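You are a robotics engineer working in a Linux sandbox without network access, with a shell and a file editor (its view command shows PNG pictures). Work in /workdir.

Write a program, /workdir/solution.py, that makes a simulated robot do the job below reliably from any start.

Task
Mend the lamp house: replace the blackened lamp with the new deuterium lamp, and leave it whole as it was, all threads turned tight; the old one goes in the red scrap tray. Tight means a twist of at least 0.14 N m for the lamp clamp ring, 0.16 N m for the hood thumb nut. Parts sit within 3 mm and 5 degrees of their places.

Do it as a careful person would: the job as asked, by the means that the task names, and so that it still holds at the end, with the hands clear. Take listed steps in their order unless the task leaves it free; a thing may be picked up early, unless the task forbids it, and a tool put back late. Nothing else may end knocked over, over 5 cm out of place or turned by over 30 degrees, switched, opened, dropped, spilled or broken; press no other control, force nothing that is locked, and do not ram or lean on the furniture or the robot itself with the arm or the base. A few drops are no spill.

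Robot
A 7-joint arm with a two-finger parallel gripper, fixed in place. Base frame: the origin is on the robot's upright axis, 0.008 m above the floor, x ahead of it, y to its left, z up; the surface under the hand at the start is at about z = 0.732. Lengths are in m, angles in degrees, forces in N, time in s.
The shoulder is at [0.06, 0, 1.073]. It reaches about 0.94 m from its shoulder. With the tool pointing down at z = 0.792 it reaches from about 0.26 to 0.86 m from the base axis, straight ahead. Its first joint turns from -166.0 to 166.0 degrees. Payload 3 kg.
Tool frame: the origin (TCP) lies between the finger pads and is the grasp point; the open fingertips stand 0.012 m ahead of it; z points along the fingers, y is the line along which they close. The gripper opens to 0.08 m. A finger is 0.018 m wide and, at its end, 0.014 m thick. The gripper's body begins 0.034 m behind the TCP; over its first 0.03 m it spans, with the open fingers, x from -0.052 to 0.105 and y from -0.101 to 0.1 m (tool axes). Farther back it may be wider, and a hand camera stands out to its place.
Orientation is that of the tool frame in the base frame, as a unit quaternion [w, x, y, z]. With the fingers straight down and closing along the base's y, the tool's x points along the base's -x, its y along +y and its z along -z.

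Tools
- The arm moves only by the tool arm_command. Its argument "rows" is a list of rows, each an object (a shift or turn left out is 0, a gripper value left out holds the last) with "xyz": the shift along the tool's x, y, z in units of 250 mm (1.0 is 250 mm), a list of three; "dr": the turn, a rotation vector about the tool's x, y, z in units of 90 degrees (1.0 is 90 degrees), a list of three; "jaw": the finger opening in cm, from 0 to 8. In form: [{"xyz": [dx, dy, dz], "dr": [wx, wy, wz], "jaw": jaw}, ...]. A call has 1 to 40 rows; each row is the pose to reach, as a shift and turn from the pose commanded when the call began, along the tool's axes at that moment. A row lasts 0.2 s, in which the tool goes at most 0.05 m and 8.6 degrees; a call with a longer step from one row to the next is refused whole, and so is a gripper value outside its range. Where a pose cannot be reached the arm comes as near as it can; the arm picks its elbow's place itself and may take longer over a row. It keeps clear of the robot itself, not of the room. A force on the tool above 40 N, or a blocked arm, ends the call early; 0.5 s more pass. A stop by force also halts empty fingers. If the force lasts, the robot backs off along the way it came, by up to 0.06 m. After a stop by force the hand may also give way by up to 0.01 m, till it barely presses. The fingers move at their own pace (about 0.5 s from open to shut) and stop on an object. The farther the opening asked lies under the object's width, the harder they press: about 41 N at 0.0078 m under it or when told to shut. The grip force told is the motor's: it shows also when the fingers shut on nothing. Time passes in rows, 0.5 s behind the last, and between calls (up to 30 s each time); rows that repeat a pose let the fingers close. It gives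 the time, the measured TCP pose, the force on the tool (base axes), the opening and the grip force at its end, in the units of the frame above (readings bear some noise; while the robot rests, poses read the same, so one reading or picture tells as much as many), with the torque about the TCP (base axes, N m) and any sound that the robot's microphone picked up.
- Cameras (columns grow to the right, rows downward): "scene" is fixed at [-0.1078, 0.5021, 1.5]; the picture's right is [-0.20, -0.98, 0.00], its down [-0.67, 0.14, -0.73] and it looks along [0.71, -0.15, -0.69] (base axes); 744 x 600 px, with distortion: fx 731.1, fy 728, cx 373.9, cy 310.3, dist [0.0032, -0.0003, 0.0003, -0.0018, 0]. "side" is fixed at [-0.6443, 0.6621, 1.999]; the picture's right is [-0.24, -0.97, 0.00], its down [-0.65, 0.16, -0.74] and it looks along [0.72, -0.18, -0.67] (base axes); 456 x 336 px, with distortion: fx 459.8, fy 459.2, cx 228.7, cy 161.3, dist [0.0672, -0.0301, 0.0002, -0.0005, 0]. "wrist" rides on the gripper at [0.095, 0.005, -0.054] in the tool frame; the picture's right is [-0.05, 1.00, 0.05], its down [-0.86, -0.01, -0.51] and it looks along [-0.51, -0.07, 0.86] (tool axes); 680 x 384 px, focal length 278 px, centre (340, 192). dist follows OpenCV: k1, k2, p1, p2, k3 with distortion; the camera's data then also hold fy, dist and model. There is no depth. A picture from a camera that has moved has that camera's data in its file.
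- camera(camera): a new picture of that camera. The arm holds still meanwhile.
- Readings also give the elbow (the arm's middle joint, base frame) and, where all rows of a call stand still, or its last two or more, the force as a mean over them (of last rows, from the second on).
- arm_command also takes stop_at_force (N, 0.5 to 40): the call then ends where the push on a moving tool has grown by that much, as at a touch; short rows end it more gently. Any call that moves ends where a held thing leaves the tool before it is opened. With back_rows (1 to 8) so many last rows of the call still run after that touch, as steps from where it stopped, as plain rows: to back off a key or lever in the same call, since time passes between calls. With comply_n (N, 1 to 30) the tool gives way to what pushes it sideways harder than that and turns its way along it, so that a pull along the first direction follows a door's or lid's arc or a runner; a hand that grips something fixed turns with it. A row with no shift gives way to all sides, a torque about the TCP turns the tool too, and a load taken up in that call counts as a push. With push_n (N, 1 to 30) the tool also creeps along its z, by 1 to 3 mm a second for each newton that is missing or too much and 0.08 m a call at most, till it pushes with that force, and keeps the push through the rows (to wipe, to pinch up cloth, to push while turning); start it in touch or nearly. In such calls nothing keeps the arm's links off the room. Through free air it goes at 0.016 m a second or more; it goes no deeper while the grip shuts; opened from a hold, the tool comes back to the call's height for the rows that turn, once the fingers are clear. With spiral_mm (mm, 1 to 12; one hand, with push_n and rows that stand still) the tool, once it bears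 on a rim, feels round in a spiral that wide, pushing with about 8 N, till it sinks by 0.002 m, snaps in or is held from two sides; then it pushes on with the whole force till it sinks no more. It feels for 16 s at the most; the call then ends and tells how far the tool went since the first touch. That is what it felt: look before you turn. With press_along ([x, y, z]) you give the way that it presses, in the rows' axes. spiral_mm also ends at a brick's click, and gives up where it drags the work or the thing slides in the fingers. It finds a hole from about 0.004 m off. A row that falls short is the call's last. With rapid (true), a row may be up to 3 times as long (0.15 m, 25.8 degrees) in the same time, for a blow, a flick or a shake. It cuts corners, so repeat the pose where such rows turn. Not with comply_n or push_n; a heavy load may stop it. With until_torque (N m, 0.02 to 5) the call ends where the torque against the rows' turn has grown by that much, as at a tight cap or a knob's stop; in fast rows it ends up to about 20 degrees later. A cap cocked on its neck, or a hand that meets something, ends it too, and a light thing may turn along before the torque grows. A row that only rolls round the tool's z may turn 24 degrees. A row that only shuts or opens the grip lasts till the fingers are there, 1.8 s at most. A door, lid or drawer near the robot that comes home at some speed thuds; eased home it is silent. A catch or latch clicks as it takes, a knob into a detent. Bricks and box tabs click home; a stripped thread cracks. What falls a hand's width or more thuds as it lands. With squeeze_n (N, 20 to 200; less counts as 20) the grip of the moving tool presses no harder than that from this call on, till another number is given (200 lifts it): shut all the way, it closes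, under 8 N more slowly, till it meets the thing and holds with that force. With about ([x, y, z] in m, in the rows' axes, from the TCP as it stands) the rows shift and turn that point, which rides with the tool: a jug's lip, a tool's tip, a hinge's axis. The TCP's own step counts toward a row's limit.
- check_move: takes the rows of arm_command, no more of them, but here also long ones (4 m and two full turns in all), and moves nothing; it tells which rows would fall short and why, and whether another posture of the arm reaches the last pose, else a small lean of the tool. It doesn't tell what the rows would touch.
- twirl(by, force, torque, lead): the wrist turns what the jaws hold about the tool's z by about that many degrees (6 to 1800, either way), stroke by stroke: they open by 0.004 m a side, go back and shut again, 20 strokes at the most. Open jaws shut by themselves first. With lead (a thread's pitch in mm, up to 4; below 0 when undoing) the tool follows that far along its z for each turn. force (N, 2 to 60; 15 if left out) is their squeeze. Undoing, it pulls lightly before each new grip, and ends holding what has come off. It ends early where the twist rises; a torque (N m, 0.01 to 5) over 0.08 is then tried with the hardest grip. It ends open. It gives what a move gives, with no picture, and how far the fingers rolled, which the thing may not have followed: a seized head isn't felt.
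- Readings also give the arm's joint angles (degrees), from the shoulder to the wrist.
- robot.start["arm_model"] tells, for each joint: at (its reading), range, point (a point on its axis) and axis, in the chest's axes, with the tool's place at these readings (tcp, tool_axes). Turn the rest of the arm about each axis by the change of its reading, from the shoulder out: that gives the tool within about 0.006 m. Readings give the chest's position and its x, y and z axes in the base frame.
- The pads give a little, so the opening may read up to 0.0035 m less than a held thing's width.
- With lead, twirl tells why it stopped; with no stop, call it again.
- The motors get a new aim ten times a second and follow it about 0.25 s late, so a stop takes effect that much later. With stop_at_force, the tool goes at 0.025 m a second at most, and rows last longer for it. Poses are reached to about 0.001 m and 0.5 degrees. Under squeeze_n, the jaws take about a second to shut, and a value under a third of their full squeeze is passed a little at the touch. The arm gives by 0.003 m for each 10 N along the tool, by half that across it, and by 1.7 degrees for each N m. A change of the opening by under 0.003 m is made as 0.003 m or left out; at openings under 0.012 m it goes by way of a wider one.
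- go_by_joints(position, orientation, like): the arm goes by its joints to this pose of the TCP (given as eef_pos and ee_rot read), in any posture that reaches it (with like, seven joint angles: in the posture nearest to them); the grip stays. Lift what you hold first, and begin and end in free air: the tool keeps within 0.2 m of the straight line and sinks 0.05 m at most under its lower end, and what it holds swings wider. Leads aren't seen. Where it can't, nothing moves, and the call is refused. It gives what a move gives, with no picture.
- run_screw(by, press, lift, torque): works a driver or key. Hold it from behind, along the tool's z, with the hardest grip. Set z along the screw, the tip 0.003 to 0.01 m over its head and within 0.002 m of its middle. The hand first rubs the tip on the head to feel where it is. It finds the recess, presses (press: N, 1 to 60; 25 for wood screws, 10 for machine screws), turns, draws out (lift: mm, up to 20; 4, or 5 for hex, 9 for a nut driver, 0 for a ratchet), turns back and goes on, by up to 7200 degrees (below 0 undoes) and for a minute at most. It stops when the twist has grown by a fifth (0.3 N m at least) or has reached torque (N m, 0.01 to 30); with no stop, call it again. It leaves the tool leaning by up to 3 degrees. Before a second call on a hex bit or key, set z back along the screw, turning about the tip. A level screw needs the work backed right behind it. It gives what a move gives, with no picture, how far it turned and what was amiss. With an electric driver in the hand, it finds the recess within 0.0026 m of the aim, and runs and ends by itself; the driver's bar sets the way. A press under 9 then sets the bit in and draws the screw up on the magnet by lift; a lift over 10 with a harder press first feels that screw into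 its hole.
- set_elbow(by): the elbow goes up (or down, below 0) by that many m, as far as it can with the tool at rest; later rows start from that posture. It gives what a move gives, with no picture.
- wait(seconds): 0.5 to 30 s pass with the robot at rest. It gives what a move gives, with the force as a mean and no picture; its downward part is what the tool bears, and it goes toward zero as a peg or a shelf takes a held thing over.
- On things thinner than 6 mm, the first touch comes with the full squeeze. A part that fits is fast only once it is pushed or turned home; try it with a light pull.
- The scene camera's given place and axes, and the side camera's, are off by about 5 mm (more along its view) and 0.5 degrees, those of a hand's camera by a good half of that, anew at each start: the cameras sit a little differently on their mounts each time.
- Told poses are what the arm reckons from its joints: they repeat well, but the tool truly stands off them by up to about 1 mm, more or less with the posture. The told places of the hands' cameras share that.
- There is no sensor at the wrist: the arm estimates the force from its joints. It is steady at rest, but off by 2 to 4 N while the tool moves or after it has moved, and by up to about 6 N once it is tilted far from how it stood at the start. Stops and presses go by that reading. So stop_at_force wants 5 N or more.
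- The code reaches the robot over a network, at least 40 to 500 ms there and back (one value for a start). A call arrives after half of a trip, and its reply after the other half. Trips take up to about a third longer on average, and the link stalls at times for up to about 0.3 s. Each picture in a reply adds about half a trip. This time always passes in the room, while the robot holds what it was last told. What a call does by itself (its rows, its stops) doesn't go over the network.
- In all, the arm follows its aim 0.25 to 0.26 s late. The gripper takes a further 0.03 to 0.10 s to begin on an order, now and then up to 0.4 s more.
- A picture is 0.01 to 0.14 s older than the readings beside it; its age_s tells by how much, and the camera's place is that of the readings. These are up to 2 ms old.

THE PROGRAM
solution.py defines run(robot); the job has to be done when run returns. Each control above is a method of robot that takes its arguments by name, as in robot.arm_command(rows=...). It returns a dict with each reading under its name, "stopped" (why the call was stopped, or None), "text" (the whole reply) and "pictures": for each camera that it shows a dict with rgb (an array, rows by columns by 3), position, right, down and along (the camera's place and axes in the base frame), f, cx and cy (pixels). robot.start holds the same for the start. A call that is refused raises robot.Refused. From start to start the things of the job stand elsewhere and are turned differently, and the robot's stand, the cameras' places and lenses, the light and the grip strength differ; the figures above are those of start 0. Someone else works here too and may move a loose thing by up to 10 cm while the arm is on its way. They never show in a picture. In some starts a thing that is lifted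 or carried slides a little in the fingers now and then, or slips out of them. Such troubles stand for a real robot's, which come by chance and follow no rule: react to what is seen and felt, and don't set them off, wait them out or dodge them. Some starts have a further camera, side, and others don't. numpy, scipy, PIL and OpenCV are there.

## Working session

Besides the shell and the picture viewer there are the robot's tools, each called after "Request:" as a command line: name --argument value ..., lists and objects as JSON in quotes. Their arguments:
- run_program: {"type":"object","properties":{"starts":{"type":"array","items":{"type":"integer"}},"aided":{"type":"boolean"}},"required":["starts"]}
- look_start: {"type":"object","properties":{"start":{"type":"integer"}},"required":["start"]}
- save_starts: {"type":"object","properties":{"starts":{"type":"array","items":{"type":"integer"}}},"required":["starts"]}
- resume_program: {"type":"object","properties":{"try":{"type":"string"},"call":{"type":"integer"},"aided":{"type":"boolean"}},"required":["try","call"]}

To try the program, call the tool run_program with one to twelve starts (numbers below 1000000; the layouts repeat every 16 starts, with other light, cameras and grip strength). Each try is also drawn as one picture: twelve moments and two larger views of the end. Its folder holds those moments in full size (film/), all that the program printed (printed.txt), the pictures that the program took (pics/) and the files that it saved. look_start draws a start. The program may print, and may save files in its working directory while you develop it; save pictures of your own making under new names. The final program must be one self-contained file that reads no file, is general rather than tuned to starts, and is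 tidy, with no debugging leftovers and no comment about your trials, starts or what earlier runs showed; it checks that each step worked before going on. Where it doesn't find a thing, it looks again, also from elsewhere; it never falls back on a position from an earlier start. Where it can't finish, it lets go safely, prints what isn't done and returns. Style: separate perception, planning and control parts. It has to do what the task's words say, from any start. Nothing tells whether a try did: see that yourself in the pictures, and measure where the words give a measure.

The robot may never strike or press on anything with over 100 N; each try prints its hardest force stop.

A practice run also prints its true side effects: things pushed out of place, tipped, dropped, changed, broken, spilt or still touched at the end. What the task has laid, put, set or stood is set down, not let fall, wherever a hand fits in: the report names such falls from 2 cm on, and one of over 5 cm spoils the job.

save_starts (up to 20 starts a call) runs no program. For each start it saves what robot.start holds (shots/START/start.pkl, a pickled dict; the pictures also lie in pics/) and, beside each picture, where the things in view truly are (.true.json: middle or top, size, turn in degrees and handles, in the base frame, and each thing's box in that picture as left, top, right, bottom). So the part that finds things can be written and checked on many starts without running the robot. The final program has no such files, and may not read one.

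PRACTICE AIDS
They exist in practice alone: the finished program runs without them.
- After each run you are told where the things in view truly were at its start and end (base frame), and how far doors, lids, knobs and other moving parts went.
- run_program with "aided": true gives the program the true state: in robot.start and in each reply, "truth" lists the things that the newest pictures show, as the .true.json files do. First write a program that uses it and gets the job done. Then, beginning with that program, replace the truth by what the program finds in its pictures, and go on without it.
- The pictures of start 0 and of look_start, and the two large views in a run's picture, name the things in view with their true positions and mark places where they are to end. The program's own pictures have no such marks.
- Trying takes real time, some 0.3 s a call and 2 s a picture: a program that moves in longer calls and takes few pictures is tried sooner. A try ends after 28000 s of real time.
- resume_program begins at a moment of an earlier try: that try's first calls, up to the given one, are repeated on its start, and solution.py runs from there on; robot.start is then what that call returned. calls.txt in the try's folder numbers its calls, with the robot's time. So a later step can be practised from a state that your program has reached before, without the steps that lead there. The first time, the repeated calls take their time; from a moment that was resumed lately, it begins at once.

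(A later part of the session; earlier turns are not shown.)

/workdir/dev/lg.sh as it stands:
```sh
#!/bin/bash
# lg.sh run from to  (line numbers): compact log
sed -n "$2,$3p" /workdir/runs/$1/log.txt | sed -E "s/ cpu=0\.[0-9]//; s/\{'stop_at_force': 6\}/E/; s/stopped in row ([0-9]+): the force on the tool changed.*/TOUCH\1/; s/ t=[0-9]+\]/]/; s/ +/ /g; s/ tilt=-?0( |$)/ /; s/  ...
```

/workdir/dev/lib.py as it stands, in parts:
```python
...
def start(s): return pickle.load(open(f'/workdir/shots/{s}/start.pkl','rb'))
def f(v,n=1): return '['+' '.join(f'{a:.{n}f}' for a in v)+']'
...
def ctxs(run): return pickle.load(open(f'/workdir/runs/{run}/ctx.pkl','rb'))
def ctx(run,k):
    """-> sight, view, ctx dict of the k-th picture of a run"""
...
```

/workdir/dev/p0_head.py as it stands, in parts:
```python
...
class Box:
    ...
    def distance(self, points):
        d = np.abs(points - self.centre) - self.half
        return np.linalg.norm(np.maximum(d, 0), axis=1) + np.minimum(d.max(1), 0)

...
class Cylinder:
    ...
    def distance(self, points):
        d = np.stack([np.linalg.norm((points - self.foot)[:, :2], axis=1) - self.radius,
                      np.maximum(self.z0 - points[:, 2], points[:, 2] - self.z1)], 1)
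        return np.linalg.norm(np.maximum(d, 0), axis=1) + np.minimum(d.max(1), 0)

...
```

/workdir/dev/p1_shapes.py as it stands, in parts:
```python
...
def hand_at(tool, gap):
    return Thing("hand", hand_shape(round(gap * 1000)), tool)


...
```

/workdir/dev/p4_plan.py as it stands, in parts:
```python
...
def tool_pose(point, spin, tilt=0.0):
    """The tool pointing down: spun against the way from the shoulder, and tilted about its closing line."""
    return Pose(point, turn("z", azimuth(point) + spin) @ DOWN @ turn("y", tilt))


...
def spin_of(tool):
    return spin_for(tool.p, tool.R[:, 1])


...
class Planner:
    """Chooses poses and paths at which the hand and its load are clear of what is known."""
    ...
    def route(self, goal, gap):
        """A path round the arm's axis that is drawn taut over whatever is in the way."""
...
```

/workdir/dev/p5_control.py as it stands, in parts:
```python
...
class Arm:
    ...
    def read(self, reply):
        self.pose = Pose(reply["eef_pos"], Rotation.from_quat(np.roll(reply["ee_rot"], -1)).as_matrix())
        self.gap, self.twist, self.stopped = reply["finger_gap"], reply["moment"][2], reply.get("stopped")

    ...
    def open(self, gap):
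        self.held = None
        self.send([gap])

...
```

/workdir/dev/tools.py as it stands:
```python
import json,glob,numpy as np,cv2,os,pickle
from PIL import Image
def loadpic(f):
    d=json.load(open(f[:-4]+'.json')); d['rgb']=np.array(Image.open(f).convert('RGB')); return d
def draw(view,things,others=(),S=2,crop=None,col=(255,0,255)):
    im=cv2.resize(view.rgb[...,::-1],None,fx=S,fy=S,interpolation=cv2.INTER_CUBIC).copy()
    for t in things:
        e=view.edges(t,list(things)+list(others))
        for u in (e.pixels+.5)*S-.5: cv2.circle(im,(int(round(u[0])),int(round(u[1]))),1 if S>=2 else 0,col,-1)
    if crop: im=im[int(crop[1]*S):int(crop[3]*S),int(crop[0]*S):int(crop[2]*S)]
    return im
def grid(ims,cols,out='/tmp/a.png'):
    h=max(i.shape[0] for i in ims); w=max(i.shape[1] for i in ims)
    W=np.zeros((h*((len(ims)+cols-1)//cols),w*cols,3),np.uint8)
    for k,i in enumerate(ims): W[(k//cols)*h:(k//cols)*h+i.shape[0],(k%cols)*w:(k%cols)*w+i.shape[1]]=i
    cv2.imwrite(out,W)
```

```bash
cd /workdir && dev/lg.sh 017_start2 259 312 190 | grep -v "grasp new"
```

```text
[160] STEP 7 fit the new lamp
[161] . 15 [376.5 439.5 787.5] spin=181 tilt=35 e=[-0.1 0.0 -0.3] F=[0.8 -0.2 1.4] Mz=-0.23 gap=80.0 [17 36 30 124 -146 12 -54]
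[162] PIC 32 wrist
[162] fit track 0.85 new lamp d=[-1.0 0.8 0.0] [-0.0 0.0 -0.4]
[162] approach new lamp -> [382.3 450.4 749.7] spin=180 tilt=35
[163] . 2 [375.9 440.0 787.8] spin=180 tilt=35 e=[0.5 -0.6 -0.1] F=[0.6 0.4 1.3] Mz=-0.19 gap=41.3 [18 35 30 124 -146 12 -53]
[164] . 11 E [382.2 450.1 749.7] spin=180 tilt=35 e=[-0.1 -0.3 0.0] F=[-0.7 0.5 1.7] Mz=-0.12 gap=41.3 [18 42 29 120 -148 15 -54]
[165] . 2 {'squeeze_n': 20} [382.4 450.2 749.8] spin=180 tilt=35 e=[0.1 -0.2 0.1] F=[-0.7 0.3 1.6] Mz=-0.13 gap=26.9 g=17.3 [18 42 29 120 -148 15 -54]
[165] take_hold new lamp [607.2 439.6 768.5] spin=-78 tilt=180 -> new lamp@[409.1 488.5 750.7] yaw=54.8 tilt=95.0
[166] PIC 33 wrist new lamp:true-est=[-1 -0 0] tilt 95/95
[166] fit learn_grip 0.79 new lamp d=[0.3 0.2 -0.5] [0.0 0.0 -0.0]
[167] . 6 E [382.2 450.1 769.8] spin=180 tilt=35 e=[-0.1 -0.3 0.1] F=[0.2 0.3 -1.3] Mz=-0.29 gap=26.9 g=16.3 [19 39 29 121 -145 13 -54]
[168] PIC 34 wrist new lamp:true-est=[-1 -0 0] tilt 95/95
[168] pick new lamp [607.2 439.6 768.5] spin=-78 tilt=180 -> None
[169] . 28 [605.6 437.1 865.1] spin=13 tilt=-60 e=[0.3 -0.1 0.0] F=[-0.2 0.3 0.6] Mz=-0.24 gap=26.9 g=17.2 [-31 88 72 106 -148 25 65]
[170] PIC 35 wrist new lamp:true-est=[0 0 1] tilt 0/0
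[170] fit follow_house 0.76 base d=[-0.4 1.3 0.0] [0.0 0.0 -0.2]
[170] fit follow_house 0.76 base d=[0.8 0.0 0.0] [0.0 0.0 -0.2]
[170] approach base -> [605.2 437.4 815.1] spin=12 tilt=-60
[171] . 2 [605.6 437.1 865.1] spin=12 tilt=-60 e=[0.4 -0.3 0.0] F=[0.2 0.6 0.8] Mz=-0.34 gap=26.9 g=16.9 [-31 87 72 106 -149 25 67]
[172] . 15 E [606.1 437.7 831.0] spin=12 tilt=-60 e=[0.9 0.3 -0.0] F=[0.5 0.0 1.3] Mz=-0.24 gap=26.9 g=17.2 stopped in row 14: the arm was blocked; the commanded pose is now the [-29 88 69 1
[173] . 4 E [606.0 438.1 830.8] spin=12 tilt=-60 e=[0.8 0.7 -0.0] F=[0.6 0.7 1.4] Mz=-0.3 gap=26.9 g=16.6 TOUCH3
[173] land [605.2 437.4 815.1] spin=12 tilt=-60 -> 0.0157
[174] . 1 [606.1 436.8 835.1] spin=12 tilt=-60 e=[0.9 -0.6 0.3] F=[0.1 1.3 0.2] Mz=-0.39 gap=26.9 g=17.0 [-29 87 69 104 -155 23 72]
[175] . 2 [607.3 437.4 834.7] spin=12 tilt=-60 e=[0.9 0.0 -0.1] F=[-0.1 1.2 0.1] Mz=-0.36 gap=26.9 g=16.6 [-29 87 69 103 -155 23 72]
[176] . 5 E [608.8 438.5 829.4] spin=12 tilt=-60 e=[2.4 1.1 -0.0] F=[-0.7 0.2 1.7] Mz=-0.22 gap=26.9 g=17.1 stopped in row 5: the arm was blocked (forearm on something outside); [-29 89 69 1
[177] . 3 E [609.9 438.6 828.6] spin=12 tilt=-61 e=[3.5 1.2 -0.0] F=[-1.6 -0.3 0.9] Mz=-0.23 gap=26.9 g=17.0 stopped in row 3: the arm was blocked (forearm on something outside); [-29 89 69 
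[178] . 3 E [612.3 439.6 827.6] spin=12 tilt=-61 e=[5.9 2.2 -0.0] F=[-1.5 -0.4 1.5] Mz=-0.21 gap=26.9 g=17.1 stopped in row 3: the arm was blocked (forearm on something outside); [-28 89 69 
[179] . 3 E [613.9 440.4 827.4] spin=12 tilt=-61 e=[7.5 3.0 -0.0] F=[-1.9 -1.0 0.4] Mz=-0.19 gap=26.9 g=16.7 stopped in row 3: the arm was blocked (forearm on something outside); [-28 90 69 
[180] . 3 E [616.3 441.4 827.1] spin=12 tilt=-61 e=[9.9 4.0 -0.0] F=[-2.1 -0.9 0.2] Mz=-0.18 gap=26.9 g=16.9 stopped in row 3: the arm was blocked (forearm on something outside); [-28 90 69 
[180] land [606.4 437.4 815.1] spin=12 tilt=-60 -> 0.0120
[181] . 1 [615.9 441.3 831.1] spin=12 tilt=-61 e=[0.0 0.0 0.0] F=[-0.8 -0.2 -0.5] Mz=-0.26 gap=26.9 g=16.5 [-28 90 70 101 -157 23 72]
[182] . 2 [606.4 438.2 830.7] spin=12 tilt=-60 e=[0.6 -0.2 -0.4] F=[0.1 1.0 0.0] Mz=-0.36 gap=26.9 g=16.7 [-29 88 69 103 -154 23 72]
[183] . 4 E [607.3 439.1 829.2] spin=12 tilt=-60 e=[1.5 0.7 -0.0] F=[-1.1 0.2 -0.1] Mz=-0.32 gap=26.9 g=17.3 stopped in row 4: the arm was blocked; the commanded pose is now the m [-29 89 69
[184] . 3 E [609.0 440.0 828.5] spin=12 tilt=-60 e=[3.2 1.6 -0.0] F=[-1.2 -0.1 -0.3] Mz=-0.38 gap=26.9 g=16.7 stopped in row 3: the arm was blocked (forearm on something outside); [-29 89 69
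[185] . 3 E [611.8 440.7 827.8] spin=12 tilt=-61 e=[6.0 2.3 -0.0] F=[-2.0 0.1 0.3] Mz=-0.44 gap=26.9 g=16.7 stopped in row 3: the arm was blocked (forearm on something outside); [-28 90 69 1
[186] . 3 E [613.6 441.6 827.0] spin=12 tilt=-61 e=[7.8 3.2 -0.0] F=[-1.9 0.0 -0.1] Mz=-0.39 gap=26.9 g=17.1 stopped in row 3: the arm was blocked; the commanded pose is now the m [-28 90 69
[187] . 2 E [615.5 442.1 826.9] spin=12 tilt=-61 e=[0.0 0.0 0.0] F=[-2.2 0.1 0.2] Mz=-0.38 gap=26.9 g=16.8 [-28 91 70 100 -158 22 72]
[188] . 18 E [614.3 442.7 824.5] spin=12 tilt=-61 e=[-0.2 1.0 -0.1] F=[-0.6 1.4 1.4] Mz=-0.38 gap=26.9 g=17.0 TOUCH3
[189] . 16 E [614.3 441.5 824.4] spin=13 tilt=-61 e=[-0.1 -0.2 0.1] F=[-0.6 0.8 1.3] Mz=-0.36 gap=26.9 g=16.6 TOUCH3
[190] . 16 E [613.9 441.6 824.4] spin=12 tilt=-61 e=[-0.5 -0.1 0.2] F=[-0.4 0.8 0.7] Mz=-0.33 gap=26.9 g=16.5 TOUCH4
[190] land [605.8 438.4 815.1] spin=12 tilt=-60 -> 0.0093
[191] . 1 [614.7 441.6 827.4] spin=12 tilt=-61 e=[0.3 -0.1 -0.8] F=[-0.7 0.5 -0.8] Mz=-0.24 gap=26.9 g=16.4 [-28 89 69 100 -156 22 72]
[192] . 2 [605.0 438.6 827.3] spin=12 tilt=-60 e=[0.4 0.2 -0.9] F=[-0.6 1.0 -0.5] Mz=-0.41 gap=26.9 g=16.8 [-29 88 68 103 -155 23 73]
[193] . 3 E [605.6 438.8 826.5] spin=12 tilt=-60 e=[1.0 0.4 -0.0] F=[-1.0 1.0 -0.2] Mz=-0.44 gap=26.9 g=16.4 stopped in row 3: the arm was blocked (forearm on something outside); [-28 88 68 
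[194] . 2 E [606.9 439.2 826.1] spin=12 tilt=-60 e=[2.3 0.8 -0.0] F=[-1.8 0.8 0.0] Mz=-0.56 gap=26.9 g=16.7 stopped in row 2: the arm was blocked (forearm on something outside); [-28 88 68 1
[195] . 2 E [607.7 439.7 826.4] spin=12 tilt=-60 e=[3.1 1.3 0.0] F=[-2.0 0.9 0.3] Mz=-0.58 gap=26.9 g=16.7 stopped in row 2: the arm was blocked (forearm on something outside); [-28 89 69 10
[195] land [604.6 438.4 815.1] spin=12 tilt=-60 -> 0.0113
[196] . 1 [607.7 439.7 829.6] spin=12 tilt=-60 e=[3.1 1.3 -0.8] F=[-1.8 1.1 -0.9] Mz=-0.6 gap=26.9 g=16.4 [-28 88 69 102 -156 23 73]
[197] . 2 [607.5 438.8 829.7] spin=12 tilt=-60 e=[3.5 1.4 -0.7] F=[-1.9 1.2 -0.1] Mz=-0.58 gap=26.9 g=17.1 [-29 88 69 103 -156 23 73]
[198] . 4 E [608.4 439.8 826.4] spin=12 tilt=-61 e=[4.4 2.4 -0.0] F=[-1.5 1.0 0.6] Mz=-0.66 gap=26.9 g=16.3 stopped in row 4: the arm was blocked; the commanded pose is now the m [-28 89 69 
[199] . 2 E [610.2 440.3 826.5] spin=12 tilt=-61 e=[0.0 0.0 0.0] F=[-1.4 0.6 0.5] Mz=-0.54 gap=26.9 g=16.7 [-28 90 69 102 -157 23 73]
```

```bash
cd /workdir && dev/lg.sh 017_start2 609 665 150 | grep -v "grasp right"
```

```text
[399] STEP 11 fit the right nut
[400] . 8 [626.0 219.5 783.0] spin=105 e=[-0.9 -0.0 0.2] F=[-0.1 0.5 1.8] Mz=-0.02 gap=79.7 
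[401] PIC 59 wrist
[401] fit track 0.91 right nut d=[0.4 -1.0 0.0] [-0.0 -0.0 -0.0]
[401] approach right nut -> [627.3 218.6 747.7] spin=105 
[402] . 2 [627.0 218.6 783.4] spin=105 e=[-0.3 -0.0 0.6] F=[-0.5 0.7 1.1] Mz=-0.05 gap=37.8 
[403] . 9 E [626.9 218.6 748.0] spin=105 e=[-0.4 -0.0 0.3] F=[0.5 0.3 1.5] Mz=-0.01 gap=37.8 
[404] . 2 {'squeeze_n': 42} [626.9 218.4 748.1] spin=105 e=[-0.4 -0.2 0.4] F=[0.4 0.2 1.5] Mz=-0.01 gap=23.0 g=41.4 
[404] take_hold right nut [647.5 406.3 849.4] spin=-74 tilt=180 -> right nut@[627.3 218.6 732.5] yaw=-66.1 tilt=0.0
[405] PIC 60 wrist right nut:true-est=[0 2 0] tilt 0/0
[405] fit learn_grip 0.95 right nut d=[-0.0 -0.0 -0.7] [0.0 0.0 -0.0]
[406] . 6 E [626.9 218.5 768.4] spin=105 e=[-0.4 -0.1 0.7] F=[-0.8 -0.4 -1.8] Mz=-0.22 gap=23.0 g=41.9 
[407] PIC 61 wrist right nut:true-est=[0 2 -0] tilt 0/0
[407] pick right nut [647.5 406.3 849.4] spin=-74 tilt=180 -> None
[408] . 10 [647.0 406.8 899.3] spin=129 e=[-0.3 0.5 -0.7] F=[1.1 -0.3 0.1] Mz=-0.1 gap=23.0 g=41.7 
[409] PIC 62 wrist right nut:true-est=[-1 0 -0] tilt 0/0
[409] fit follow_house 0.84 hood d=[0.7 0.2 0.0] [0.0 0.0 -0.2]
[409] fit follow_house 0.84 hood d=[-1.7 0.3 0.0] [0.0 0.0 -0.2]
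[409] approach base -> [647.6 406.4 865.0] spin=129 
[410] . 2 [647.2 406.4 899.5] spin=129 e=[-0.4 0.0 -0.4] F=[1.1 -0.4 0.3] Mz=-0.1 gap=23.0 g=41.8 
[411] . 10 E [647.5 406.4 871.2] spin=129 e=[-0.1 0.0 0.2] F=[0.7 -0.6 0.9] Mz=0.1 gap=23.0 g=41.8 
[412] . 12 E [647.8 406.6 867.1] spin=129 e=[0.2 0.2 -0.0] F=[0.7 -0.6 1.0] Mz=0.08 gap=23.0 g=41.5 TOUCH7
[413] . 10 E [648.0 406.6 867.1] spin=129 e=[0.4 0.2 0.0] F=[0.7 -0.8 0.9] Mz=0.07 gap=23.0 g=42.1 TOUCH4
[413] land [647.6 406.4 865.0] spin=129 -> 0.0021
[413] sweep [0.6477052 0.40636854 0.85914976] 0.0320 128.6024 -> (-97.3976, 208.6024)
[414] . 10 [647.8 406.9 869.8] spin=39 e=[-0.2 -0.1 -0.8] F=[0.7 -0.9 -1.6] Mz=-0.12 gap=23.0 g=42.1 
[415] . 8 [647.8 406.9 870.7] spin=128 e=[0.2 0.5 0.1] F=[0.0 0.0 -0.1] Mz=-0.03 gap=23.0 g=41.9 
[415] catches -> False
[416] . 1 [647.6 405.9 874.6] spin=129 e=[0.0 -0.5 0.0] F=[0.1 0.6 -0.4] Mz=-0.07 gap=23.0 g=42.2 
[417] . 2 [648.5 405.9 874.4] spin=129 e=[-0.3 -0.5 -0.2] F=[-0.1 0.8 -0.3] Mz=-0.01 gap=23.0 g=42.3 
[418] . 15 E [648.9 406.5 867.1] spin=129 e=[0.1 0.1 -0.0] F=[0.5 0.1 1.8] Mz=0.04 gap=23.0 g=42.1 TOUCH8
[419] . 10 E [649.0 406.5 867.1] spin=129 e=[0.2 0.1 0.0] F=[0.5 0.5 1.6] Mz=0.08 gap=23.0 g=42.2 TOUCH4
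[419] land [648.8 406.4 865.0] spin=129 -> 0.0021
[419] sweep [0.6477052 0.40636854 0.85914976] 0.0320 128.6570 -> (-97.3430, 208.6570)
[420] . 10 [648.6 407.0 870.2] spin=39 e=[-0.4 0.2 -0.4] F=[0.7 -0.6 -1.2] Mz=-0.06 gap=23.0 g=42.1 
[421] . 8 [648.8 406.5 870.3] spin=128 e=[0.0 0.1 -0.3] F=[0.5 -0.7 -0.4] Mz=0.02 gap=23.0 g=42.0 
[421] catches -> False
[422] . 1 [649.0 406.5 874.2] spin=128 e=[0.2 0.1 -0.4] F=[0.1 -0.8 -1.1] Mz=-0.15 gap=23.0 g=41.8 
[423] . 2 [647.8 407.7 873.9] spin=128 e=[-0.4 0.3 -0.7] F=[0.8 -1.6 -0.4] Mz=-0.09 gap=23.0 g=42.1 
[424] . 15 E [648.0 407.4 866.9] spin=128 e=[-0.2 0.0 -0.0] F=[0.6 -1.0 1.5] Mz=-0.01 gap=23.0 g=42.7 TOUCH8
[424] land [648.2 407.4 865.0] spin=129 -> 0.0019
[424] sweep [0.6477052 0.40636854 0.85914976] 0.0320 128.5638 -> (-97.4362, 208.5638)
[425] . 10 [647.3 407.2 869.8] spin=38 e=[-0.8 -0.1 -0.6] F=[0.3 -0.2 -1.1] Mz=-0.06 gap=23.0 g=42.2 
[426] . 8 [648.5 406.7 870.5] spin=128 e=[0.3 -0.7 0.1] F=[-0.3 -0.1 -0.3] Mz=-0.07 gap=23.0 g=42.5 
[426] catches -> False
[427] . 1 [648.4 407.3 874.5] spin=129 e=[0.2 -0.1 0.1] F=[0.1 0.1 -2.2] Mz=-0.04 gap=23.0 g=42.2 
[428] . 2 [647.3 407.1 874.3] spin=129 e=[0.3 -0.3 -0.1] F=[0.5 -0.3 -1.8] Mz=0.01 gap=23.0 g=41.8 
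[429] . 15 E [647.8 407.5 866.9] spin=129 e=[0.8 0.1 -0.0] F=[-0.1 0.0 0.4] Mz=-0.06 gap=23.0 g=41.8 TOUCH9
[430] . 10 E [646.9 407.8 866.6] spin=129 e=[-0.1 0.4 -0.0] F=[0.0 -0.1 0.2] Mz=-0.05 gap=23.0 g=42.3 TOUCH4
[430] land [647.0 407.4 865.0] spin=129 -> 0.0016
[430] sweep [0.6477052 0.40636854 0.85914976] 0.0320 128.5090 -> (-97.4910, 208.5090)
[431] . 10 [646.5 407.7 870.2] spin=39 e=[-0.1 -0.1 0.1] F=[1.0 -0.2 -0.6] Mz=-0.14 gap=23.0 g=42.1 
[432] . 8 [647.4 407.3 870.6] spin=128 e=[0.4 -0.1 0.5] F=[0.9 0.1 -0.5] Mz=-0.11 gap=23.0 g=42.1 
[432] catches -> False
[433] . 1 [647.0 407.6 874.1] spin=129 e=[0.0 0.2 -0.0] F=[0.2 -0.6 -0.6] Mz=-0.04 gap=23.0 g=42.1 
```

```bash
cd /workdir && for s in 2 4 9 11 12 13 15; do echo "== $s"; awk '/STEP/{st=$4} /land/{printf "%s:%s ", st, $(NF-1)*1000} /catches/{printf "%s ", substr($(NF-1),1,1)}' runs/017_start$s/log.txt | cut -c1-700; echo; done; grep -h "PIC.*right nut" runs/017_start2/log.txt | sed -n 4,22p | cut -c1-100
```

```text
== 2
1:-2.5 2:-2 3:-0.4 4:-0.2 5:1.9 6:0.1 7:15.7 7:12 7:9.3 7:11.3 7:11 7:10.4 7:11.4 7:9.4 7:9.3 7:8.4 7:6.4 7:7 7:8.4 7:1.1 7:-1.2 8:0.8 F 8:-1.1 F 8:-1 T 9:0.4 10:0.3 11:2.1 F 11:2.1 F 11:1.9 F 11:1.6 F 11:4.3 11:4.4 11:4.4 11:4.4 11:3.6 11:3.5 11:3.7 11:3.8 11:3.8 11:-0.9 11:2.4 11:2.4 11:2.3 11:2.3 11:2 F 11:2.1 F 11:2.2 F 11:2.1 F 11:2 F 11:1.7 F 11:1.8 F 11:1.9 F 11:2 F 11:-1 11:-0.1 11:-0.2 11:-0.2 11:-0.3 11:0 11:-0.2 11:0 11:0 11:-0.6 11:-0.1 11:-0.1 11:-0.1 11:-0.2 11:-0.3 11:0 11:-0.3 11:0.1 11:-0.4 11:-0.2 11:-0.1 

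== 4
1:0.1 2:-0.2 3:0.1 4:0 5:1.6 6:0.1 7:-0.7 8:-1.2 F 8:-1 T 9:0.2 10:0.2 11:0.5 T 12:0.5 T 

== 9
1:1.6 2:0.4 3:0.1 4:0.3 5:3.1 6:0.3 7:-0.7 8:-2.2 T 9:0 10:0.2 11:-1.4 T 12:-1.3 T 

== 11
1:-0.8 2:-0.2 3:-0.3 4:-0.3 5:0.8 6:0 7:-0.3 8:-0.3 T 9:0.2 10:0.5 11:0.2 T 12:0.7 T 

== 12
1:0.9 2:0.6 3:-0.5 4:-0.1 5:2.1 6:1 7:-0.7 8:-2 T 9:0.8 10:0.4 11:-1.8 T 12:-1.1 F 12:-1.8 T 

== 13
1:-1.2 2:-0.6 3:-0.2 4:-0.2 5:0.6 6:0.5 7:-0.3 8:-0.4 T 9:0 10:0.3 11:1.7 T 12:0.5 T 

== 15
1:0.9 2:0.6 3:0.2 4:-0.1 5:2.1 6:-0.2 7:-0.5 8:-0.7 T 9:0.1 10:0.3 11:-0.7 T 12:-0.6 T 

[64 t=218]     PIC 14 wrist right nut:true-est=[0 1 3] tilt 0/0
[405 t=836]     PIC 60 wrist right nut:true-est=[0 2 0] tilt 0/0
[407 t=838]     PIC 61 wrist right nut:true-est=[0 2 -0] tilt 0/0
[409 t=842]     PIC 62 wrist right nut:true-est=[-1 0 -0] tilt 0/0
[473 t=940]     PIC 63 wrist right nut:true-est=[0 1 -2] tilt 14/0
[475 t=942]     PIC 64 wrist right nut:true-est=[1 1 1] tilt 4/0
[486 t=959]     PIC 66 wrist right nut:true-est=[-1 1 0] tilt 0/0
[488 t=961]     PIC 67 wrist right nut:true-est=[-0 1 -0] tilt 0/0
[490 t=964]     PIC 68 wrist right nut:true-est=[-0 1 0] tilt 0/0
[563 t=1092]     PIC 69 wrist right nut:true-est=[4 -0 -0] tilt 12/0
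[565 t=1094]     PIC 70 wrist right nut:true-est=[2 -1 0] tilt 0/0
[576 t=1110]     PIC 72 wrist right nut:true-est=[-0 1 0] tilt 0/0
[578 t=1112]     PIC 73 wrist right nut:true-est=[-0 1 -0] tilt 0/0
[598 t=1141]     PIC 80 wrist right nut:true-est=[1 1 -0] tilt 90/90
[600 t=1146]     PIC 81 wrist right nut:true-est=[0 1 -0] tilt 90/90
[602 t=1148]     PIC 82 wrist right nut:true-est=[1 1 0] tilt 90/90
[613 t=1165]     PIC 84 wrist right nut:true-est=[1 1 -0] tilt 90/90
[615 t=1167]     PIC 85 wrist right nut:true-est=[0 1 0] tilt 90/90
[617 t=1169]     PIC 86 wrist right nut:true-est=[1 1 0] tilt 90/90
```

```bash
cd /workdir && cat > /tmp/t1.py <<'E'
exec(open('/workdir/dev/lib.py').read())
C=ctxs('017_start2')
for k in (3,7,10,55,56,57,58,59,60,61,62,63,64):
    c=C[k]; out=[]
    for t in c['truth']:
        if t['name'] in('lamp hood','hood thumb nut') or 'house' in t['name']: out.append((t['name'][-4:],t.get('centre') or t.get('top'),t.get('yaw'),t.get('tilt')))
    print(k,out)
    print('     ',[(t[0],f(np.array(t[2])*1e3)) for t in c['things'] if t[0] in('hood','base','right nut')], f(c['pose'][0]*1e3))
print(C[3]['truth'])
E
python3 /tmp/t1.py | cut -c1-900
```

```text
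3 [('hood', [0.607, 0.44, 0.812], -39.0, 0), (' nut', [0.565, 0.474, 0.852], -39.0, 0), (' nut', [0.649, 0.407, 0.852], -39.0, 0), ('base', [0.61, 0.438, 0.791], -39.0, 0)]
      [('base', '[608.0 435.9 739.8]')] [608.6 436.3 930.0]
7 [('hood', [0.607, 0.44, 0.812], -39.0, 0), (' nut', [0.565, 0.474, 0.852], -39.0, 0), (' nut', [0.649, 0.407, 0.852], -39.0, 0), ('base', [0.61, 0.438, 0.791], -39.0, 0)]
      [('base', '[607.1 439.6 732.5]'), ('hood', '[607.0 439.5 757.7]'), ('right nut', '[648.4 405.9 843.6]')] [565.7 473.3 893.8]
10 [('hood', [0.607, 0.44, 0.812], -39.0, 0), (' nut', [0.467, 0.321, 0.763], -178.0, 1), (' nut', [0.649, 0.407, 0.852], -39.0, 0), ('base', [0.609, 0.438, 0.791], -39.0, 0)]
      [('base', '[607.1 439.5 732.5]'), ('hood', '[607.0 439.5 757.7]'), ('right nut', '[648.5 405.9 843.6]')] [466.5 319.2 769.3]
55 [('hood', [0.458, 0.135, 0.786], -54.0, 0), (' nut', [0.468, 0.322, 0.741], -179.0, 0), (' nut', [0.627, 0.22, 0.741], 164.0, 0), ('base', [0.609, 0.438, 0.791], -39.0, 0)]
      [('base', '[606.0 439.3 732.5]'), ('right nut', '[626.9 219.6 732.5]')] [457.0 135.4 833.5]
56 [('hood', [0.457, 0.135, 0.806], -54.0, 0), (' nut', [0.468, 0.322, 0.741], -179.0, 0), (' nut', [0.627, 0.22, 0.741], 164.0, 0), ('base', [0.609, 0.438, 0.791], -39.0, 0)]
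      [('base', '[606.0 439.3 732.5]'), ('right nut', '[626.9 219.6 732.5]')] [456.6 134.8 853.1]
57 [('hood', [0.606, 0.441, 0.921], -39.0, 0), (' nut', [0.468, 0.322, 0.741], -179.0, 0), (' nut', [0.627, 0.22, 0.741], 164.0, 0), ('base', [0.609, 0.438, 0.791], -39.0, 0)]
      [('base', '[606.0 439.3 732.5]'), ('right nut', '[626.9 219.6 732.5]')] [605.6 440.2 968.2]
58 [('hood', [0.606, 0.441, 0.812], -39.0, 0), (' nut', [0.468, 0.322, 0.741], -179.0, 0), (' nut', [0.627, 0.22, 0.741], 164.0, 0), ('base', [0.609, 0.438, 0.791], -39.0, 0)]
      [('base', '[606.0 439.3 732.5]'), ('right nut', '[626.9 219.6 732.5]'), ('hood', '[606.0 439.3 757.7]')] [605.7 440.1 903.8]
59 [('hood', [0.606, 0.441, 0.812], -39.0, 0), (' nut', [0.468, 0.322, 0.741], -179.0, 0), (' nut', [0.627, 0.22, 0.741], 164.0, 0), ('base', [0.609, 0.438, 0.791], -39.0, 0)]
      [('base', '[606.0 439.8 732.5]'), ('right nut', '[626.9 219.6 732.5]'), ('hood', '[606.0 439.8 757.7]')] [626.0 219.5 783.0]
60 [('hood', [0.606, 0.441, 0.812], -39.0, 0), (' nut', [0.468, 0.322, 0.741], -179.0, 0), (' nut', [0.627, 0.22, 0.741], 163.0, 0), ('base', [0.609, 0.438, 0.791], -39.0, 0)]
      [('base', '[606.0 439.8 732.5]'), ('hood', '[606.0 439.8 757.7]')] [626.9 218.4 748.1]
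61 [('hood', [0.606, 0.441, 0.812], -39.0, 0), (' nut', [0.468, 0.322, 0.741], -179.0, 0), (' nut', [0.627, 0.22, 0.761], 163.0, 0), ('base', [0.609, 0.438, 0.791], -39.0, 0)]
      [('base', '[606.0 439.8 732.5]'), ('hood', '[606.0 439.8 757.7]')] [626.9 218.5 768.4]
62 [('hood', [0.606, 0.441, 0.812], -39.0, 0), (' nut', [0.468, 0.322, 0.741], -179.0, 0), (' nut', [0.646, 0.407, 0.892], -159.0, 0), ('base', [0.609, 0.438, 0.791], -39.0, 0)]
      [('base', '[606.0 439.8 732.5]'), ('hood', '[606.0 439.8 757.7]')] [647.0 406.8 899.3]
63 [('hood', [0.607, 0.44, 0.812], -39.0, 0), (' nut', [0.468, 0.322, 0.741], -179.0, 0), (' nut', [0.627, 0.22, 0.759], -168.0, 14), ('base', [0.609, 0.438, 0.791], -39.0, 0)]
      [('base', '[606.3 439.9 732.5]'), ('hood', '[606.3 439.9 757.7]')] [626.5 219.5 767.9]
64 [('hood', [0.607, 0.44, 0.812], -39.0, 0), (' nut', [0.468, 0.322, 0.741], -179.0, 0), (' nut', [0.628, 0.22, 0.762], -168.0, 4), ('base', [0.609, 0.438, 0.791], -39.0, 0)]
      [('base', '[606.3 439.9 732.5]'), ('hood', '[606.3 439.9 757.7]')] [624.4 220.6 770.5]
[{'name': 'new deuterium lamp', 'centre': [0.39, 0.463, 0.748], 'size': [0.034, 0.034, 0.065], 'yaw': 123.0, 'tilt': 95, 'foot_top_z': [0.725, 0.771]}, {'name': 'lamp hood', 'centre': [0.607, 0.44, 0.812], 'size': [0.139, 0.076, 0.107], 'yaw': -39.0, 'tilt': 0, 'foot_top_z': [0.758, 0.866]}, {'name': 'hood thumb nut', 'centre': [0.565, 0.474, 0.852], 'size': [0.025, 0.024, 0.017], 'yaw': -39.0, 'tilt': 0, 'foot_top_z': [0.844, 0.861]}, {'name': 'hood thumb nut', 'centre': [0.649, 0.407, 0.852], 'size': [0.025, 0.024, 0.017], 'yaw': -39.0, 'tilt': 0, 'foot_top_z': [0.844, 0.861]}, {'name': 'red scrap tray', 'top': [0.838, 0.281, 0.736], 'size': [0.116, 0.084], 'yaw': -49.0}, {'name': 'lamp house base', 'centre': [0.61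, 0.438, 0.791], 'size': [0.178, 0.103, 0.118], 'yaw': -39.0, 'tilt': 0, 'foot_top_z': [0.732, 0.85]}, {'name': 'leaflet', 'centre': [0.68, 0.64, 0.862], 'size': [0.41, 0.188
```

```bash
cd /workdir && grep "PIC.*new lamp" runs/017_start3/log.txt | cut -c1-100 | head -8; dev/lg.sh 017_start3 266 351 170 | grep -v "grasp new\|finds" | head -60
```

```text
[169 t=462]     PIC 32 wrist new lamp:true-est=[-73 -17 -17] tilt 96/0
[181 t=490]     PIC 37 wrist new lamp:true-est=[-1 -1 -2] tilt 96/95
[183 t=495]     PIC 38 wrist new lamp:true-est=[-1 -1 -1] tilt 96/95
[185 t=499]     PIC 39 wrist new lamp:true-est=[0 1 -1] tilt 91/90
[167] STEP 7 fit the new lamp
[168] . 10 [71.5 542.9 815.6] spin=159 e=[-0.2 -0.1 -0.5] F=[-0.5 1.2 -0.5] Mz=-0.03 gap=79.4 
[169] PIC 32 wrist new lamp:true-est=[-73 -17 -17] tilt 96/0
[169] fit track 0.06 new lamp d=[-4.1 14.6 0.0] [0.0 0.0 0.0]
[169] lose new lamp@[71.7 543.0 731.9] yaw=0.0 tilt=0.0 -> None
[170] . 6 [71.1 542.6 981.4] spin=90 e=[-0.6 -0.4 -0.5] F=[0.6 1.1 -0.9] Mz=0.12 gap=79.4 
[171] PIC 33 wrist
[172] . 6 [-1.4 526.2 813.8] spin=90 e=[-0.0 -0.3 -0.5] F=[0.4 1.9 -1.1] Mz=0.12 gap=79.4 
[173] PIC 34 wrist
[174] . 8 [-1.3 526.3 813.7] spin=190 e=[0.1 -0.3 -0.6] F=[-0.6 1.0 0.6] Mz=0.03 gap=79.4 
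[175] PIC 35 wrist
[175] fit identify 0.73 new lamp d=[0.1 -0.1 0.0] [0.0 0.0 0.1]
[175] inspect new lamp@[-31.2 521.2 749.2] yaw=-169.8 tilt=95.0 -> new lamp@[-31.1 521.1 749.2] yaw=-169.7 tilt=95.0 cpu=2.1
[175] look_for new lamp@[71.7 543.0 731.9] yaw=0.0 tilt=0.0 -> new lamp@[-31.1 521.1 749.2] yaw=-169.7 tilt=95.0 cpu=3.8
[176] . 7 [17.9 529.6 812.0] spin=96 tilt=-10 e=[0.2 -0.3 -0.3] F=[1.3 1.3 -2.1] Mz=0.25 gap=79.4 [44 35 45 128 -29 32 -80]
[177] PIC 36 wrist
[177] fit track 0.71 new lamp d=[1.3 0.1 0.0] [0.0 0.0 -0.2]
[177] approach new lamp -> [13.5 528.9 747.5] spin=95 tilt=-10 cpu=8.3
[178] . 2 [18.8 529.9 812.2] spin=96 tilt=-10 e=[-0.3 0.0 0.1] F=[0.2 0.6 -1.9] Mz=0.17 gap=40.2 [44 35 45 128 -29 32 -80]
[179] . 17 E [13.7 529.1 747.7] spin=95 tilt=-10 e=[0.2 0.2 0.2] F=[2.5 1.0 -1.0] Mz=0.31 gap=40.2 [51 43 37 125 -36 26 -76]
[180] . 2 {'squeeze_n': 20} [13.5 529.0 747.9] spin=95 tilt=-10 e=[0.0 0.1 0.4] F=[2.5 1.0 -1.0] Mz=0.29 gap=24.4 g=17.3 [51 43 37 125 -36 26 -76]
[180] take_hold new lamp [101.9 620.0 765.9] spin=-93 tilt=180 -> new lamp@[-29.8 521.2 749.2] yaw=-169.9 tilt=95.0 cpu=8.3
[181] PIC 37 wrist new lamp:true-est=[-1 -1 -2] tilt 96/95
[181] fit learn_grip 0.57 new lamp d=[-0.3 -0.0 -1.4] [0.0 0.0 0.0]
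[182] . 16 E [13.7 529.1 807.3] spin=95 tilt=-10 e=[0.2 0.2 -0.2] F=[1.7 1.6 -2.1] Mz=0.18 gap=24.4 g=17.0 [46 35 44 128 -29 31 -80]
[183] PIC 38 wrist new lamp:true-est=[-1 -1 -1] tilt 96/95
[183] pick new lamp [101.9 620.0 765.9] spin=-93 tilt=180 -> None cpu=8.5
[183] parking new lamp@[-43.5 0.0 6.3] yaw=0.8 tilt=94.9 -> [-210.8 408.5 750.5] spin=0 tilt=-5
[184] . 12 [-210.7 408.5 770.6] spin=0 tilt=-5 e=[0.1 0.0 0.1] F=[1.8 2.0 -0.9] Mz=0.16 gap=24.4 g=17.6 
[185] PIC 39 wrist new lamp:true-est=[0 1 -1] tilt 91/90
[185] fit track 0.84 left nut d=[-3.7 -7.4 0.0] [-0.0 0.0 -0.0]
[186] . 5 E [-210.8 408.4 756.8] spin=-0 tilt=-5 e=[0.0 -0.1 0.3] F=[0.3 0.8 -0.7] Mz=0.24 gap=24.4 g=17.5 
[187] . 13 E [-211.1 409.0 749.9] spin=-0 tilt=-5 e=[-0.3 0.5 -0.0] F=[0.7 -0.3 -1.2] Mz=0.28 gap=24.4 g=18.0 TOUCH8
[187] land [-210.8 408.5 750.5] spin=0 tilt=-5 -> -0.0006
[188] . 1 [-211.1 408.9 750.0] spin=-0 tilt=-5 e=[-0.3 0.4 0.1] F=[0.7 -0.3 -0.7] Mz=0.29 gap=39.4 
[189] . 8 E [-209.6 407.1 779.8] spin=-0 tilt=-5 e=[0.5 -0.3 -0.1] F=[1.6 1.2 -1.1] Mz=0.04 gap=39.4 
[190] . 1 [-209.6 407.2 779.8] spin=-0 tilt=-5 e=[0.5 -0.2 -0.1] F=[1.7 1.1 -1.0] Mz=0.02 gap=79.4 
[190] park -> None
[191] . 13 [-198.3 390.1 806.4] spin=144 tilt=39 e=[-2.4 4.2 -1.2] F=[-0.5 3.1 0.2] Mz=-0.01 gap=79.4 [103 19 21 143 -118 31 -33]
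[192] PIC 40 wrist left nut:true-est=[4 7 -1] tilt 0/0
[192] fit track 0.82 new lamp d=[0.2 1.0 0.0] [0.0 0.0 -0.8]
[192] fit track 0.89 left nut d=[1.0 5.3 0.0] [0.0 -0.0 0.0]
[192] approach new lamp -> [-211.3 409.5 748.7] spin=179 tilt=50 cpu=7.0
[192] . 2 [-198.3 390.1 806.4] spin=144 tilt=39 e=[-0.7 1.3 -0.4] F=[-0.5 3.1 0.2] Mz=-0.01 gap=79.4 [103 19 21 143 -118 31 -33]
[192] take_hold new lamp [101.9 620.0 765.9] spin=-93 tilt=180 MISHAP a move was refused (row 1 steps farther than a row can; nothing moved)
[192] pick new lamp [101.9 620.0 765.9] spin=-93 tilt=180 MISHAP a move was refused (row 1 steps farther than a row can; nothing moved)
[192] STEP 7 fit the new lamp
[193] . 3 [-198.4 390.2 806.4] spin=144 tilt=39 e=[-1.8 3.9 -1.3] F=[-0.6 3.0 0.2] Mz=-0.02 gap=79.4 [103 19 21 143 -118 31 -34]
[194] PIC 41 wrist left nut:true-est=[3 2 -1] tilt 0/0
[194] fit track 0.82 new lamp d=[-0.1 -0.2 0.0] [-0.0 -0.0 0.1]
[194] approach new lamp -> [-211.3 409.4 748.7] spin=179 tilt=50 cpu=7.4
[194] . 2 [-198.4 390.2 806.4] spin=144 tilt=39 e=[-0.5 1.2 -0.4] F=[-0.6 3.0 0.2] Mz=-0.02 gap=79.4 [103 19 21 143 -118 31 -34]
[194] take_hold new lamp [101.9 620.0 765.9] spin=-93 tilt=180 MISHAP a move was refused (row 1 steps farther than a row can; nothing moved)
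[194] pick new lamp [101.9 620.0 765.9] spin=-93 tilt=180 MISHAP a move was refused (row 1 steps farther than a row can; nothing moved)
[194] STEP 7 fit the new lamp
[195] . 3 [-198.4 390.2 806.4] spin=144 tilt=39 e=[-1.9 3.9 -1.3] F=[-0.6 3.0 0.2] Mz=-0.03 gap=79.4 [103 19 21 143 -118 31 -34]
[196] PIC 42 wrist left nut:true-est=[3 2 -1] tilt 0/0
[196] fit track 0.80 new lamp d=[0.1 0.1 0.0] [0.0 0.0 -0.1]
[196] approach new lamp -> [-211.3 409.5 748.7] spin=179 tilt=50 cpu=7.4
[196] . 2 [-198.4 390.2 806.4] spin=144 tilt=39 e=[-0.6 1.2 -0.4] F=[-0.6 3.0 0.2] Mz=-0.03 gap=79.4 [103 19 21 143 -118 31 -34]
```

```bash
cd /workdir && cat > /tmp/t1.py <<'E'
exec(open('/workdir/dev/lib.py').read())
C=ctxs('017_start3')
for k,c in enumerate(C[:33]):
    for t in c['truth']:
        if 'new' in t['name'] and k>17: print(k,c['n'],t['centre'],t['tilt'],end=' | ')
print([ (t[0],f(np.array(t[2])*1e3,0)) for t in C[25]['things']])
m=start(0)['arm_model']
print({k:v for k,v in m.items() if k!='joints'})
for j in m.get('joints',[]): print(j)
E
python3 /tmp/t1.py | cut -c1-1500; dev/lg.sh 017_start3 162 265 130 | grep -v " fit \|grasp" | awk 'NR<14 || NR>56'
```

```text
18 72 [0.073, 0.542, 0.761] 0 | 19 79 [0.073, 0.542, 0.761] 0 | 20 83 [0.073, 0.542, 0.761] 0 | 21 85 [0.073, 0.542, 0.761] 0 | 22 87 [0.073, 0.542, 0.761] 0 | 23 94 [0.073, 0.542, 0.761] 0 | 24 141 [0.073, 0.542, 0.761] 0 | 25 143 [0.073, 0.542, 0.761] 0 | 26 145 [0.073, 0.542, 0.761] 0 | 27 152 [0.073, 0.542, 0.761] 0 | 28 156 [0.073, 0.542, 0.761] 0 | 29 158 [0.073, 0.542, 0.761] 0 | 30 160 [0.073, 0.542, 0.761] 0 | 31 167 [0.073, 0.542, 0.761] 0 | 32 169 [-0.001, 0.526, 0.745] 96 | [('base', '[102 620 732]'), ('leaflet', '[217 780 732]'), ('old lamp', '[102 620 766]'), ('tray', '[397 650 732]'), ('holder', '[-144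 664 732]'), ('new lamp', '[72 543 732]'), ('left nut', '[-98 540 732]'), ('right nut', '[282 500 732]'), ('hood', '[162 380 732]'), ('heat shield', '[-59 420 732]')]
{'at': [7.83, -24.98, 1.02, 148.38, 0.52, 56.64, 8.46], 'range': [[-164.0, 164.0], [-99.0, 99.0], [-164.0, 164.0], [6.0, 174.0], [-164.0, 164.0], [-33.0, 179.0], [-209.0, 119.0]], 'point': [[0.06, 0.0, 0.0], [0.06, 0.0, 0.0], [-0.0722, -0.0182, 0.2864], [0.0017, -0.0065, 0.3213], [0.3636, 0.0481, 0.1788], [0.3636, 0.0481, 0.1788], [0.4505, 0.061, 0.0717]], 'axis': [[0.0, 0.0, 1.0], [-0.1362, 0.9907, 0.0], [-0.4184, -0.0575, 0.9064], [-0.1522, 0.9883, -0.0075], [0.8258, 0.123, -0.5504], [-0.1472, 0.9891, 0.0001], [-0.0007, 0.0, -1.0]], 'slides': [False, False, False, False, False, False, False], 'tcp': [0.4505, 0.061, -0.0283], 'tool_axes': [[-1.0, -0.0001, 0.0007], [-0.0001, 1.0, 0.0], [-0.0007, 0.0, -1.0]]}
[92] STEP 5 take off the clamp ring
[93] . 8 [102.7 620.0 829.6] spin=117 e=[0.6 0.0 0.3] F=[-0.1 1.2 -2.2] Mz=0.27 gap=79.7 
[94] PIC 23 wrist
[94] approach clamp ring -> [102.0 620.0 794.3] spin=117 
[95] . 2 [102.2 619.9 829.7] spin=117 e=[0.2 -0.1 0.4] F=[-0.3 2.2 -1.5] Mz=0.25 gap=56.5 
[96] . 9 E [102.2 620.2 794.6] spin=117 e=[0.2 0.2 0.3] F=[0.6 0.4 -1.4] Mz=0.2 gap=56.5 
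[97] . 2 {'squeeze_n': 28} [102.3 619.9 794.8] spin=117 e=[0.3 -0.1 0.5] F=[0.7 0.5 -1.4] Mz=0.2 gap=43.8 g=24.9 
[97] take_hold clamp ring None -> clamp ring@[102.0 620.0 771.7] yaw=-7.0 tilt=0.0
[97] sweep [0.10204692 0.62001298 0.79431457] 0.0528 116.8999 -> (114.8999, 146.8999)
[98] . 9 [101.7 619.6 795.4] spin=147 e=[-0.3 -0.4 -2.4] F=[-1.0 3.2 -5.8] Mz=0.06 gap=43.6 g=25.1 
[99] . 10 [102.0 620.0 794.3] spin=147 e=[-0.0 0.0 -3.5] F=[0.8 2.0 -9.3] Mz=0.22 gap=43.7 g=25.4 
[100] . 10 [102.0 620.1 794.3] spin=147 e=[-0.0 0.1 -3.5] F=[-0.2 3.6 -8.8] Mz=0.14 gap=43.5 g=25.6 
[101] . 10 [102.4 620.3 795.6] spin=147 e=[0.4 0.3 -2.2] F=[2.6 6.1 -4.5] Mz=0.12 gap=43.1 g=25.7 
[143] pick clamp ring -> None cpu=1.0
[143] parking clamp ring@[-0.3 0.0 21.1] yaw=60.0 tilt=179.8 -> [-218.3 540.0 753.0] spin=150 
[144] . 14 [-218.6 540.1 772.0] spin=150 e=[-0.2 0.0 -0.9] F=[0.4 0.6 -1.5] Mz=0.14 gap=42.6 g=24.8 
[145] PIC 26 wrist clamp ring:true-est=[1 -1 -1] tilt 0/0
[146] . 5 E [-218.9 540.4 758.9] spin=150 e=[-0.6 0.4 -0.1] F=[-2.2 -0.9 -0.5] Mz=0.09 gap=42.6 g=25.6 
[147] . 13 E [-218.3 540.3 753.2] spin=150 e=[-0.0 0.3 -0.0] F=[0.7 -0.1 0.0] Mz=0.12 gap=42.5 g=24.7 TOUCH7
[147] land [-218.3 540.0 753.0] spin=150 -> 0.0002
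[148] . 1 [-218.3 540.3 753.2] spin=150 e=[-0.0 0.3 -0.0] F=[0.3 0.2 -0.3] Mz=0.1 gap=56.5 
[149] . 7 E [-218.4 539.6 778.3] spin=150 e=[-0.1 -0.4 0.1] F=[-1.3 1.5 -1.5] Mz=0.2 gap=56.5 
[150] . 1 [-218.3 539.7 778.1] spin=150 tilt=1 e=[-0.0 -0.3 -0.1] F=[-1.3 1.5 -1.5] Mz=0.2 gap=79.5 
[150] park -> None
[150] STEP 6 put the old lamp in the scrap tray
[151] . 10 [102.2 619.9 845.3] spin=132 e=[0.2 -0.1 0.3] F=[-0.6 2.3 -1.2] Mz=0.18 gap=79.5 
[152] PIC 27 wrist
[152] approach old lamp -> [101.9 620.0 810.0] spin=132 
[153] . 2 [101.7 619.7 845.2] spin=132 e=[-0.1 -0.3 0.2] F=[0.0 -0.3 -0.8] Mz=0.12 gap=39.4 
[154] . 9 E [102.1 620.1 810.5] spin=132 e=[0.3 0.1 0.5] F=[-0.9 2.0 -0.5] Mz=0.15 gap=39.4 
[155] . 2 {'squeeze_n': 20} [102.1 620.0 810.6] spin=132 e=[0.3 0.0 0.6] F=[-0.9 2.0 -0.6] Mz=0.14 gap=26.4 g=18.6 
[155] take_hold old lamp [396.6 650.4 735.9] spin=-49 tilt=180 -> old lamp@[101.9 620.0 765.9] yaw=-7.0 tilt=0.0
[156] PIC 28 wrist old lamp:true-est=[0 0 -1] tilt 0/0
[157] . 8 E [101.9 620.0 839.8] spin=132 e=[0.1 0.0 -0.2] F=[-0.7 0.4 -1.2] Mz=0.07 gap=26.4 g=18.3 
[158] PIC 29 wrist old lamp:true-est=[0 -1 1] tilt 0/0
[158] pick old lamp [396.6 650.4 735.9] spin=-49 tilt=180 -> None
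[159] . 14 [396.9 650.6 816.3] spin=136 e=[0.2 0.1 0.7] F=[0.6 0.8 -1.1] Mz=-0.08 gap=26.4 g=18.8 
[160] PIC 30 wrist old lamp:true-est=[-1 -1 -1] tilt 0/0
[160] approach tray -> [399.7 651.2 780.6] spin=136 
[161] . 10 E [399.3 651.2 787.2] spin=136 e=[-0.4 0.0 0.6] F=[1.0 2.2 -0.9] Mz=0.19 gap=26.4 g=19.1 
[162] . 13 E [399.6 651.4 780.3] spin=136 e=[-0.1 0.2 -0.0] F=[0.8 0.6 -0.8] Mz=0.12 gap=26.4 g=18.0 TOUCH9
[162] land [399.7 651.2 780.6] spin=136 -> -0.0003
[163] . 1 [399.6 651.5 780.2] spin=136 e=[-0.1 0.3 -0.1] F=[1.0 0.8 -1.3] Mz=0.13 gap=39.4 
[164] . 10 E [399.7 651.0 819.8] spin=136 e=[0.0 -0.2 -0.5] F=[0.3 -0.1 -1.2] Mz=0.14 gap=39.4 
[165] . 1 [399.8 651.2 820.2] spin=136 e=[0.1 0.0 -0.1] F=[1.2 0.2 -0.8] Mz=0.13 gap=79.4 
[166] . 2 [399.7 651.1 829.6] spin=136 e=[0.0 -0.1 -0.7] F=[1.0 1.4 -1.0] Mz=-0.05 gap=79.4 
[167] PIC 31 wrist
```

```bash
cd /workdir && ls runs/017_start3 runs/017_start3/film; sed -n 166,171p runs/017_start3/calls.txt | cut -c1-300; cat > /tmp/t1.py <<'E'
exec(open('/workdir/dev/lib.py').read())
S,v,c=ctx('017_start3',31)
P=Planner(S,S.arm); lamp=S.things['new lamp']
goal=tool_pose(np.array([.0717,.543,.8161]),159)
for t in P.route(goal,.0794):
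    h=hand_at(t,.0794); print(f(t.p*1e3,0),round(spin_of(t)),{n:round(h.distance(S.things[n].cloud).min()*1e3) for n in ('new lamp','base','hood')})
E
python3 /tmp/t1.py | tail -12
```

```text
runs/017_start3:
calls.txt
ctx.pkl
film
film.png
log.txt
pics
printed.txt
solution.py
state0.pkl
state1.pkl
state2.pkl
state3.pkl
state4.pkl
state5.pkl
state6.pkl
state7.pkl

runs/017_start3/film:
00_0s.png
01_20s.png
02_50s.png
03_85s.png
04_116s.png
05_151s.png
06_186s.png
07_236s.png
08_297s.png
09_372s.png
10_464s.png
11_553s.png
166 457.8 s arm_command
167 458.1 s camera
168 461.6 s arm_command
169 462.0 s camera
170 464.4 s arm_command
171 464.9 s camera
[256 630 856] 145 {'new lamp': 178, 'base': 77, 'hood': 175}
[237 625 860] 146 {'new lamp': 166, 'base': 61, 'hood': 170}
[219 619 864] 148 {'new lamp': 153, 'base': 42, 'hood': 165}
[201 612 868] 149 {'new lamp': 137, 'base': 25, 'hood': 160}
[183 605 872] 150 {'new lamp': 123, 'base': 20, 'hood': 156}
[165 598 865] 151 {'new lamp': 104, 'base': 19, 'hood': 146}
[149 590 859] 153 {'new lamp': 86, 'base': 28, 'hood': 136}
[132 581 853] 154 {'new lamp': 69, 'base': 28, 'hood': 126}
[116 572 846] 155 {'new lamp': 55, 'base': 18, 'hood': 115}
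[101 563 837] 156 {'new lamp': 42, 'base': 20, 'hood': 103}
[86 553 828] 158 {'new lamp': 34, 'base': 25, 'hood': 91}
[72 543 816] 159 {'new lamp': 33, 'base': 20, 'hood': 77}
```

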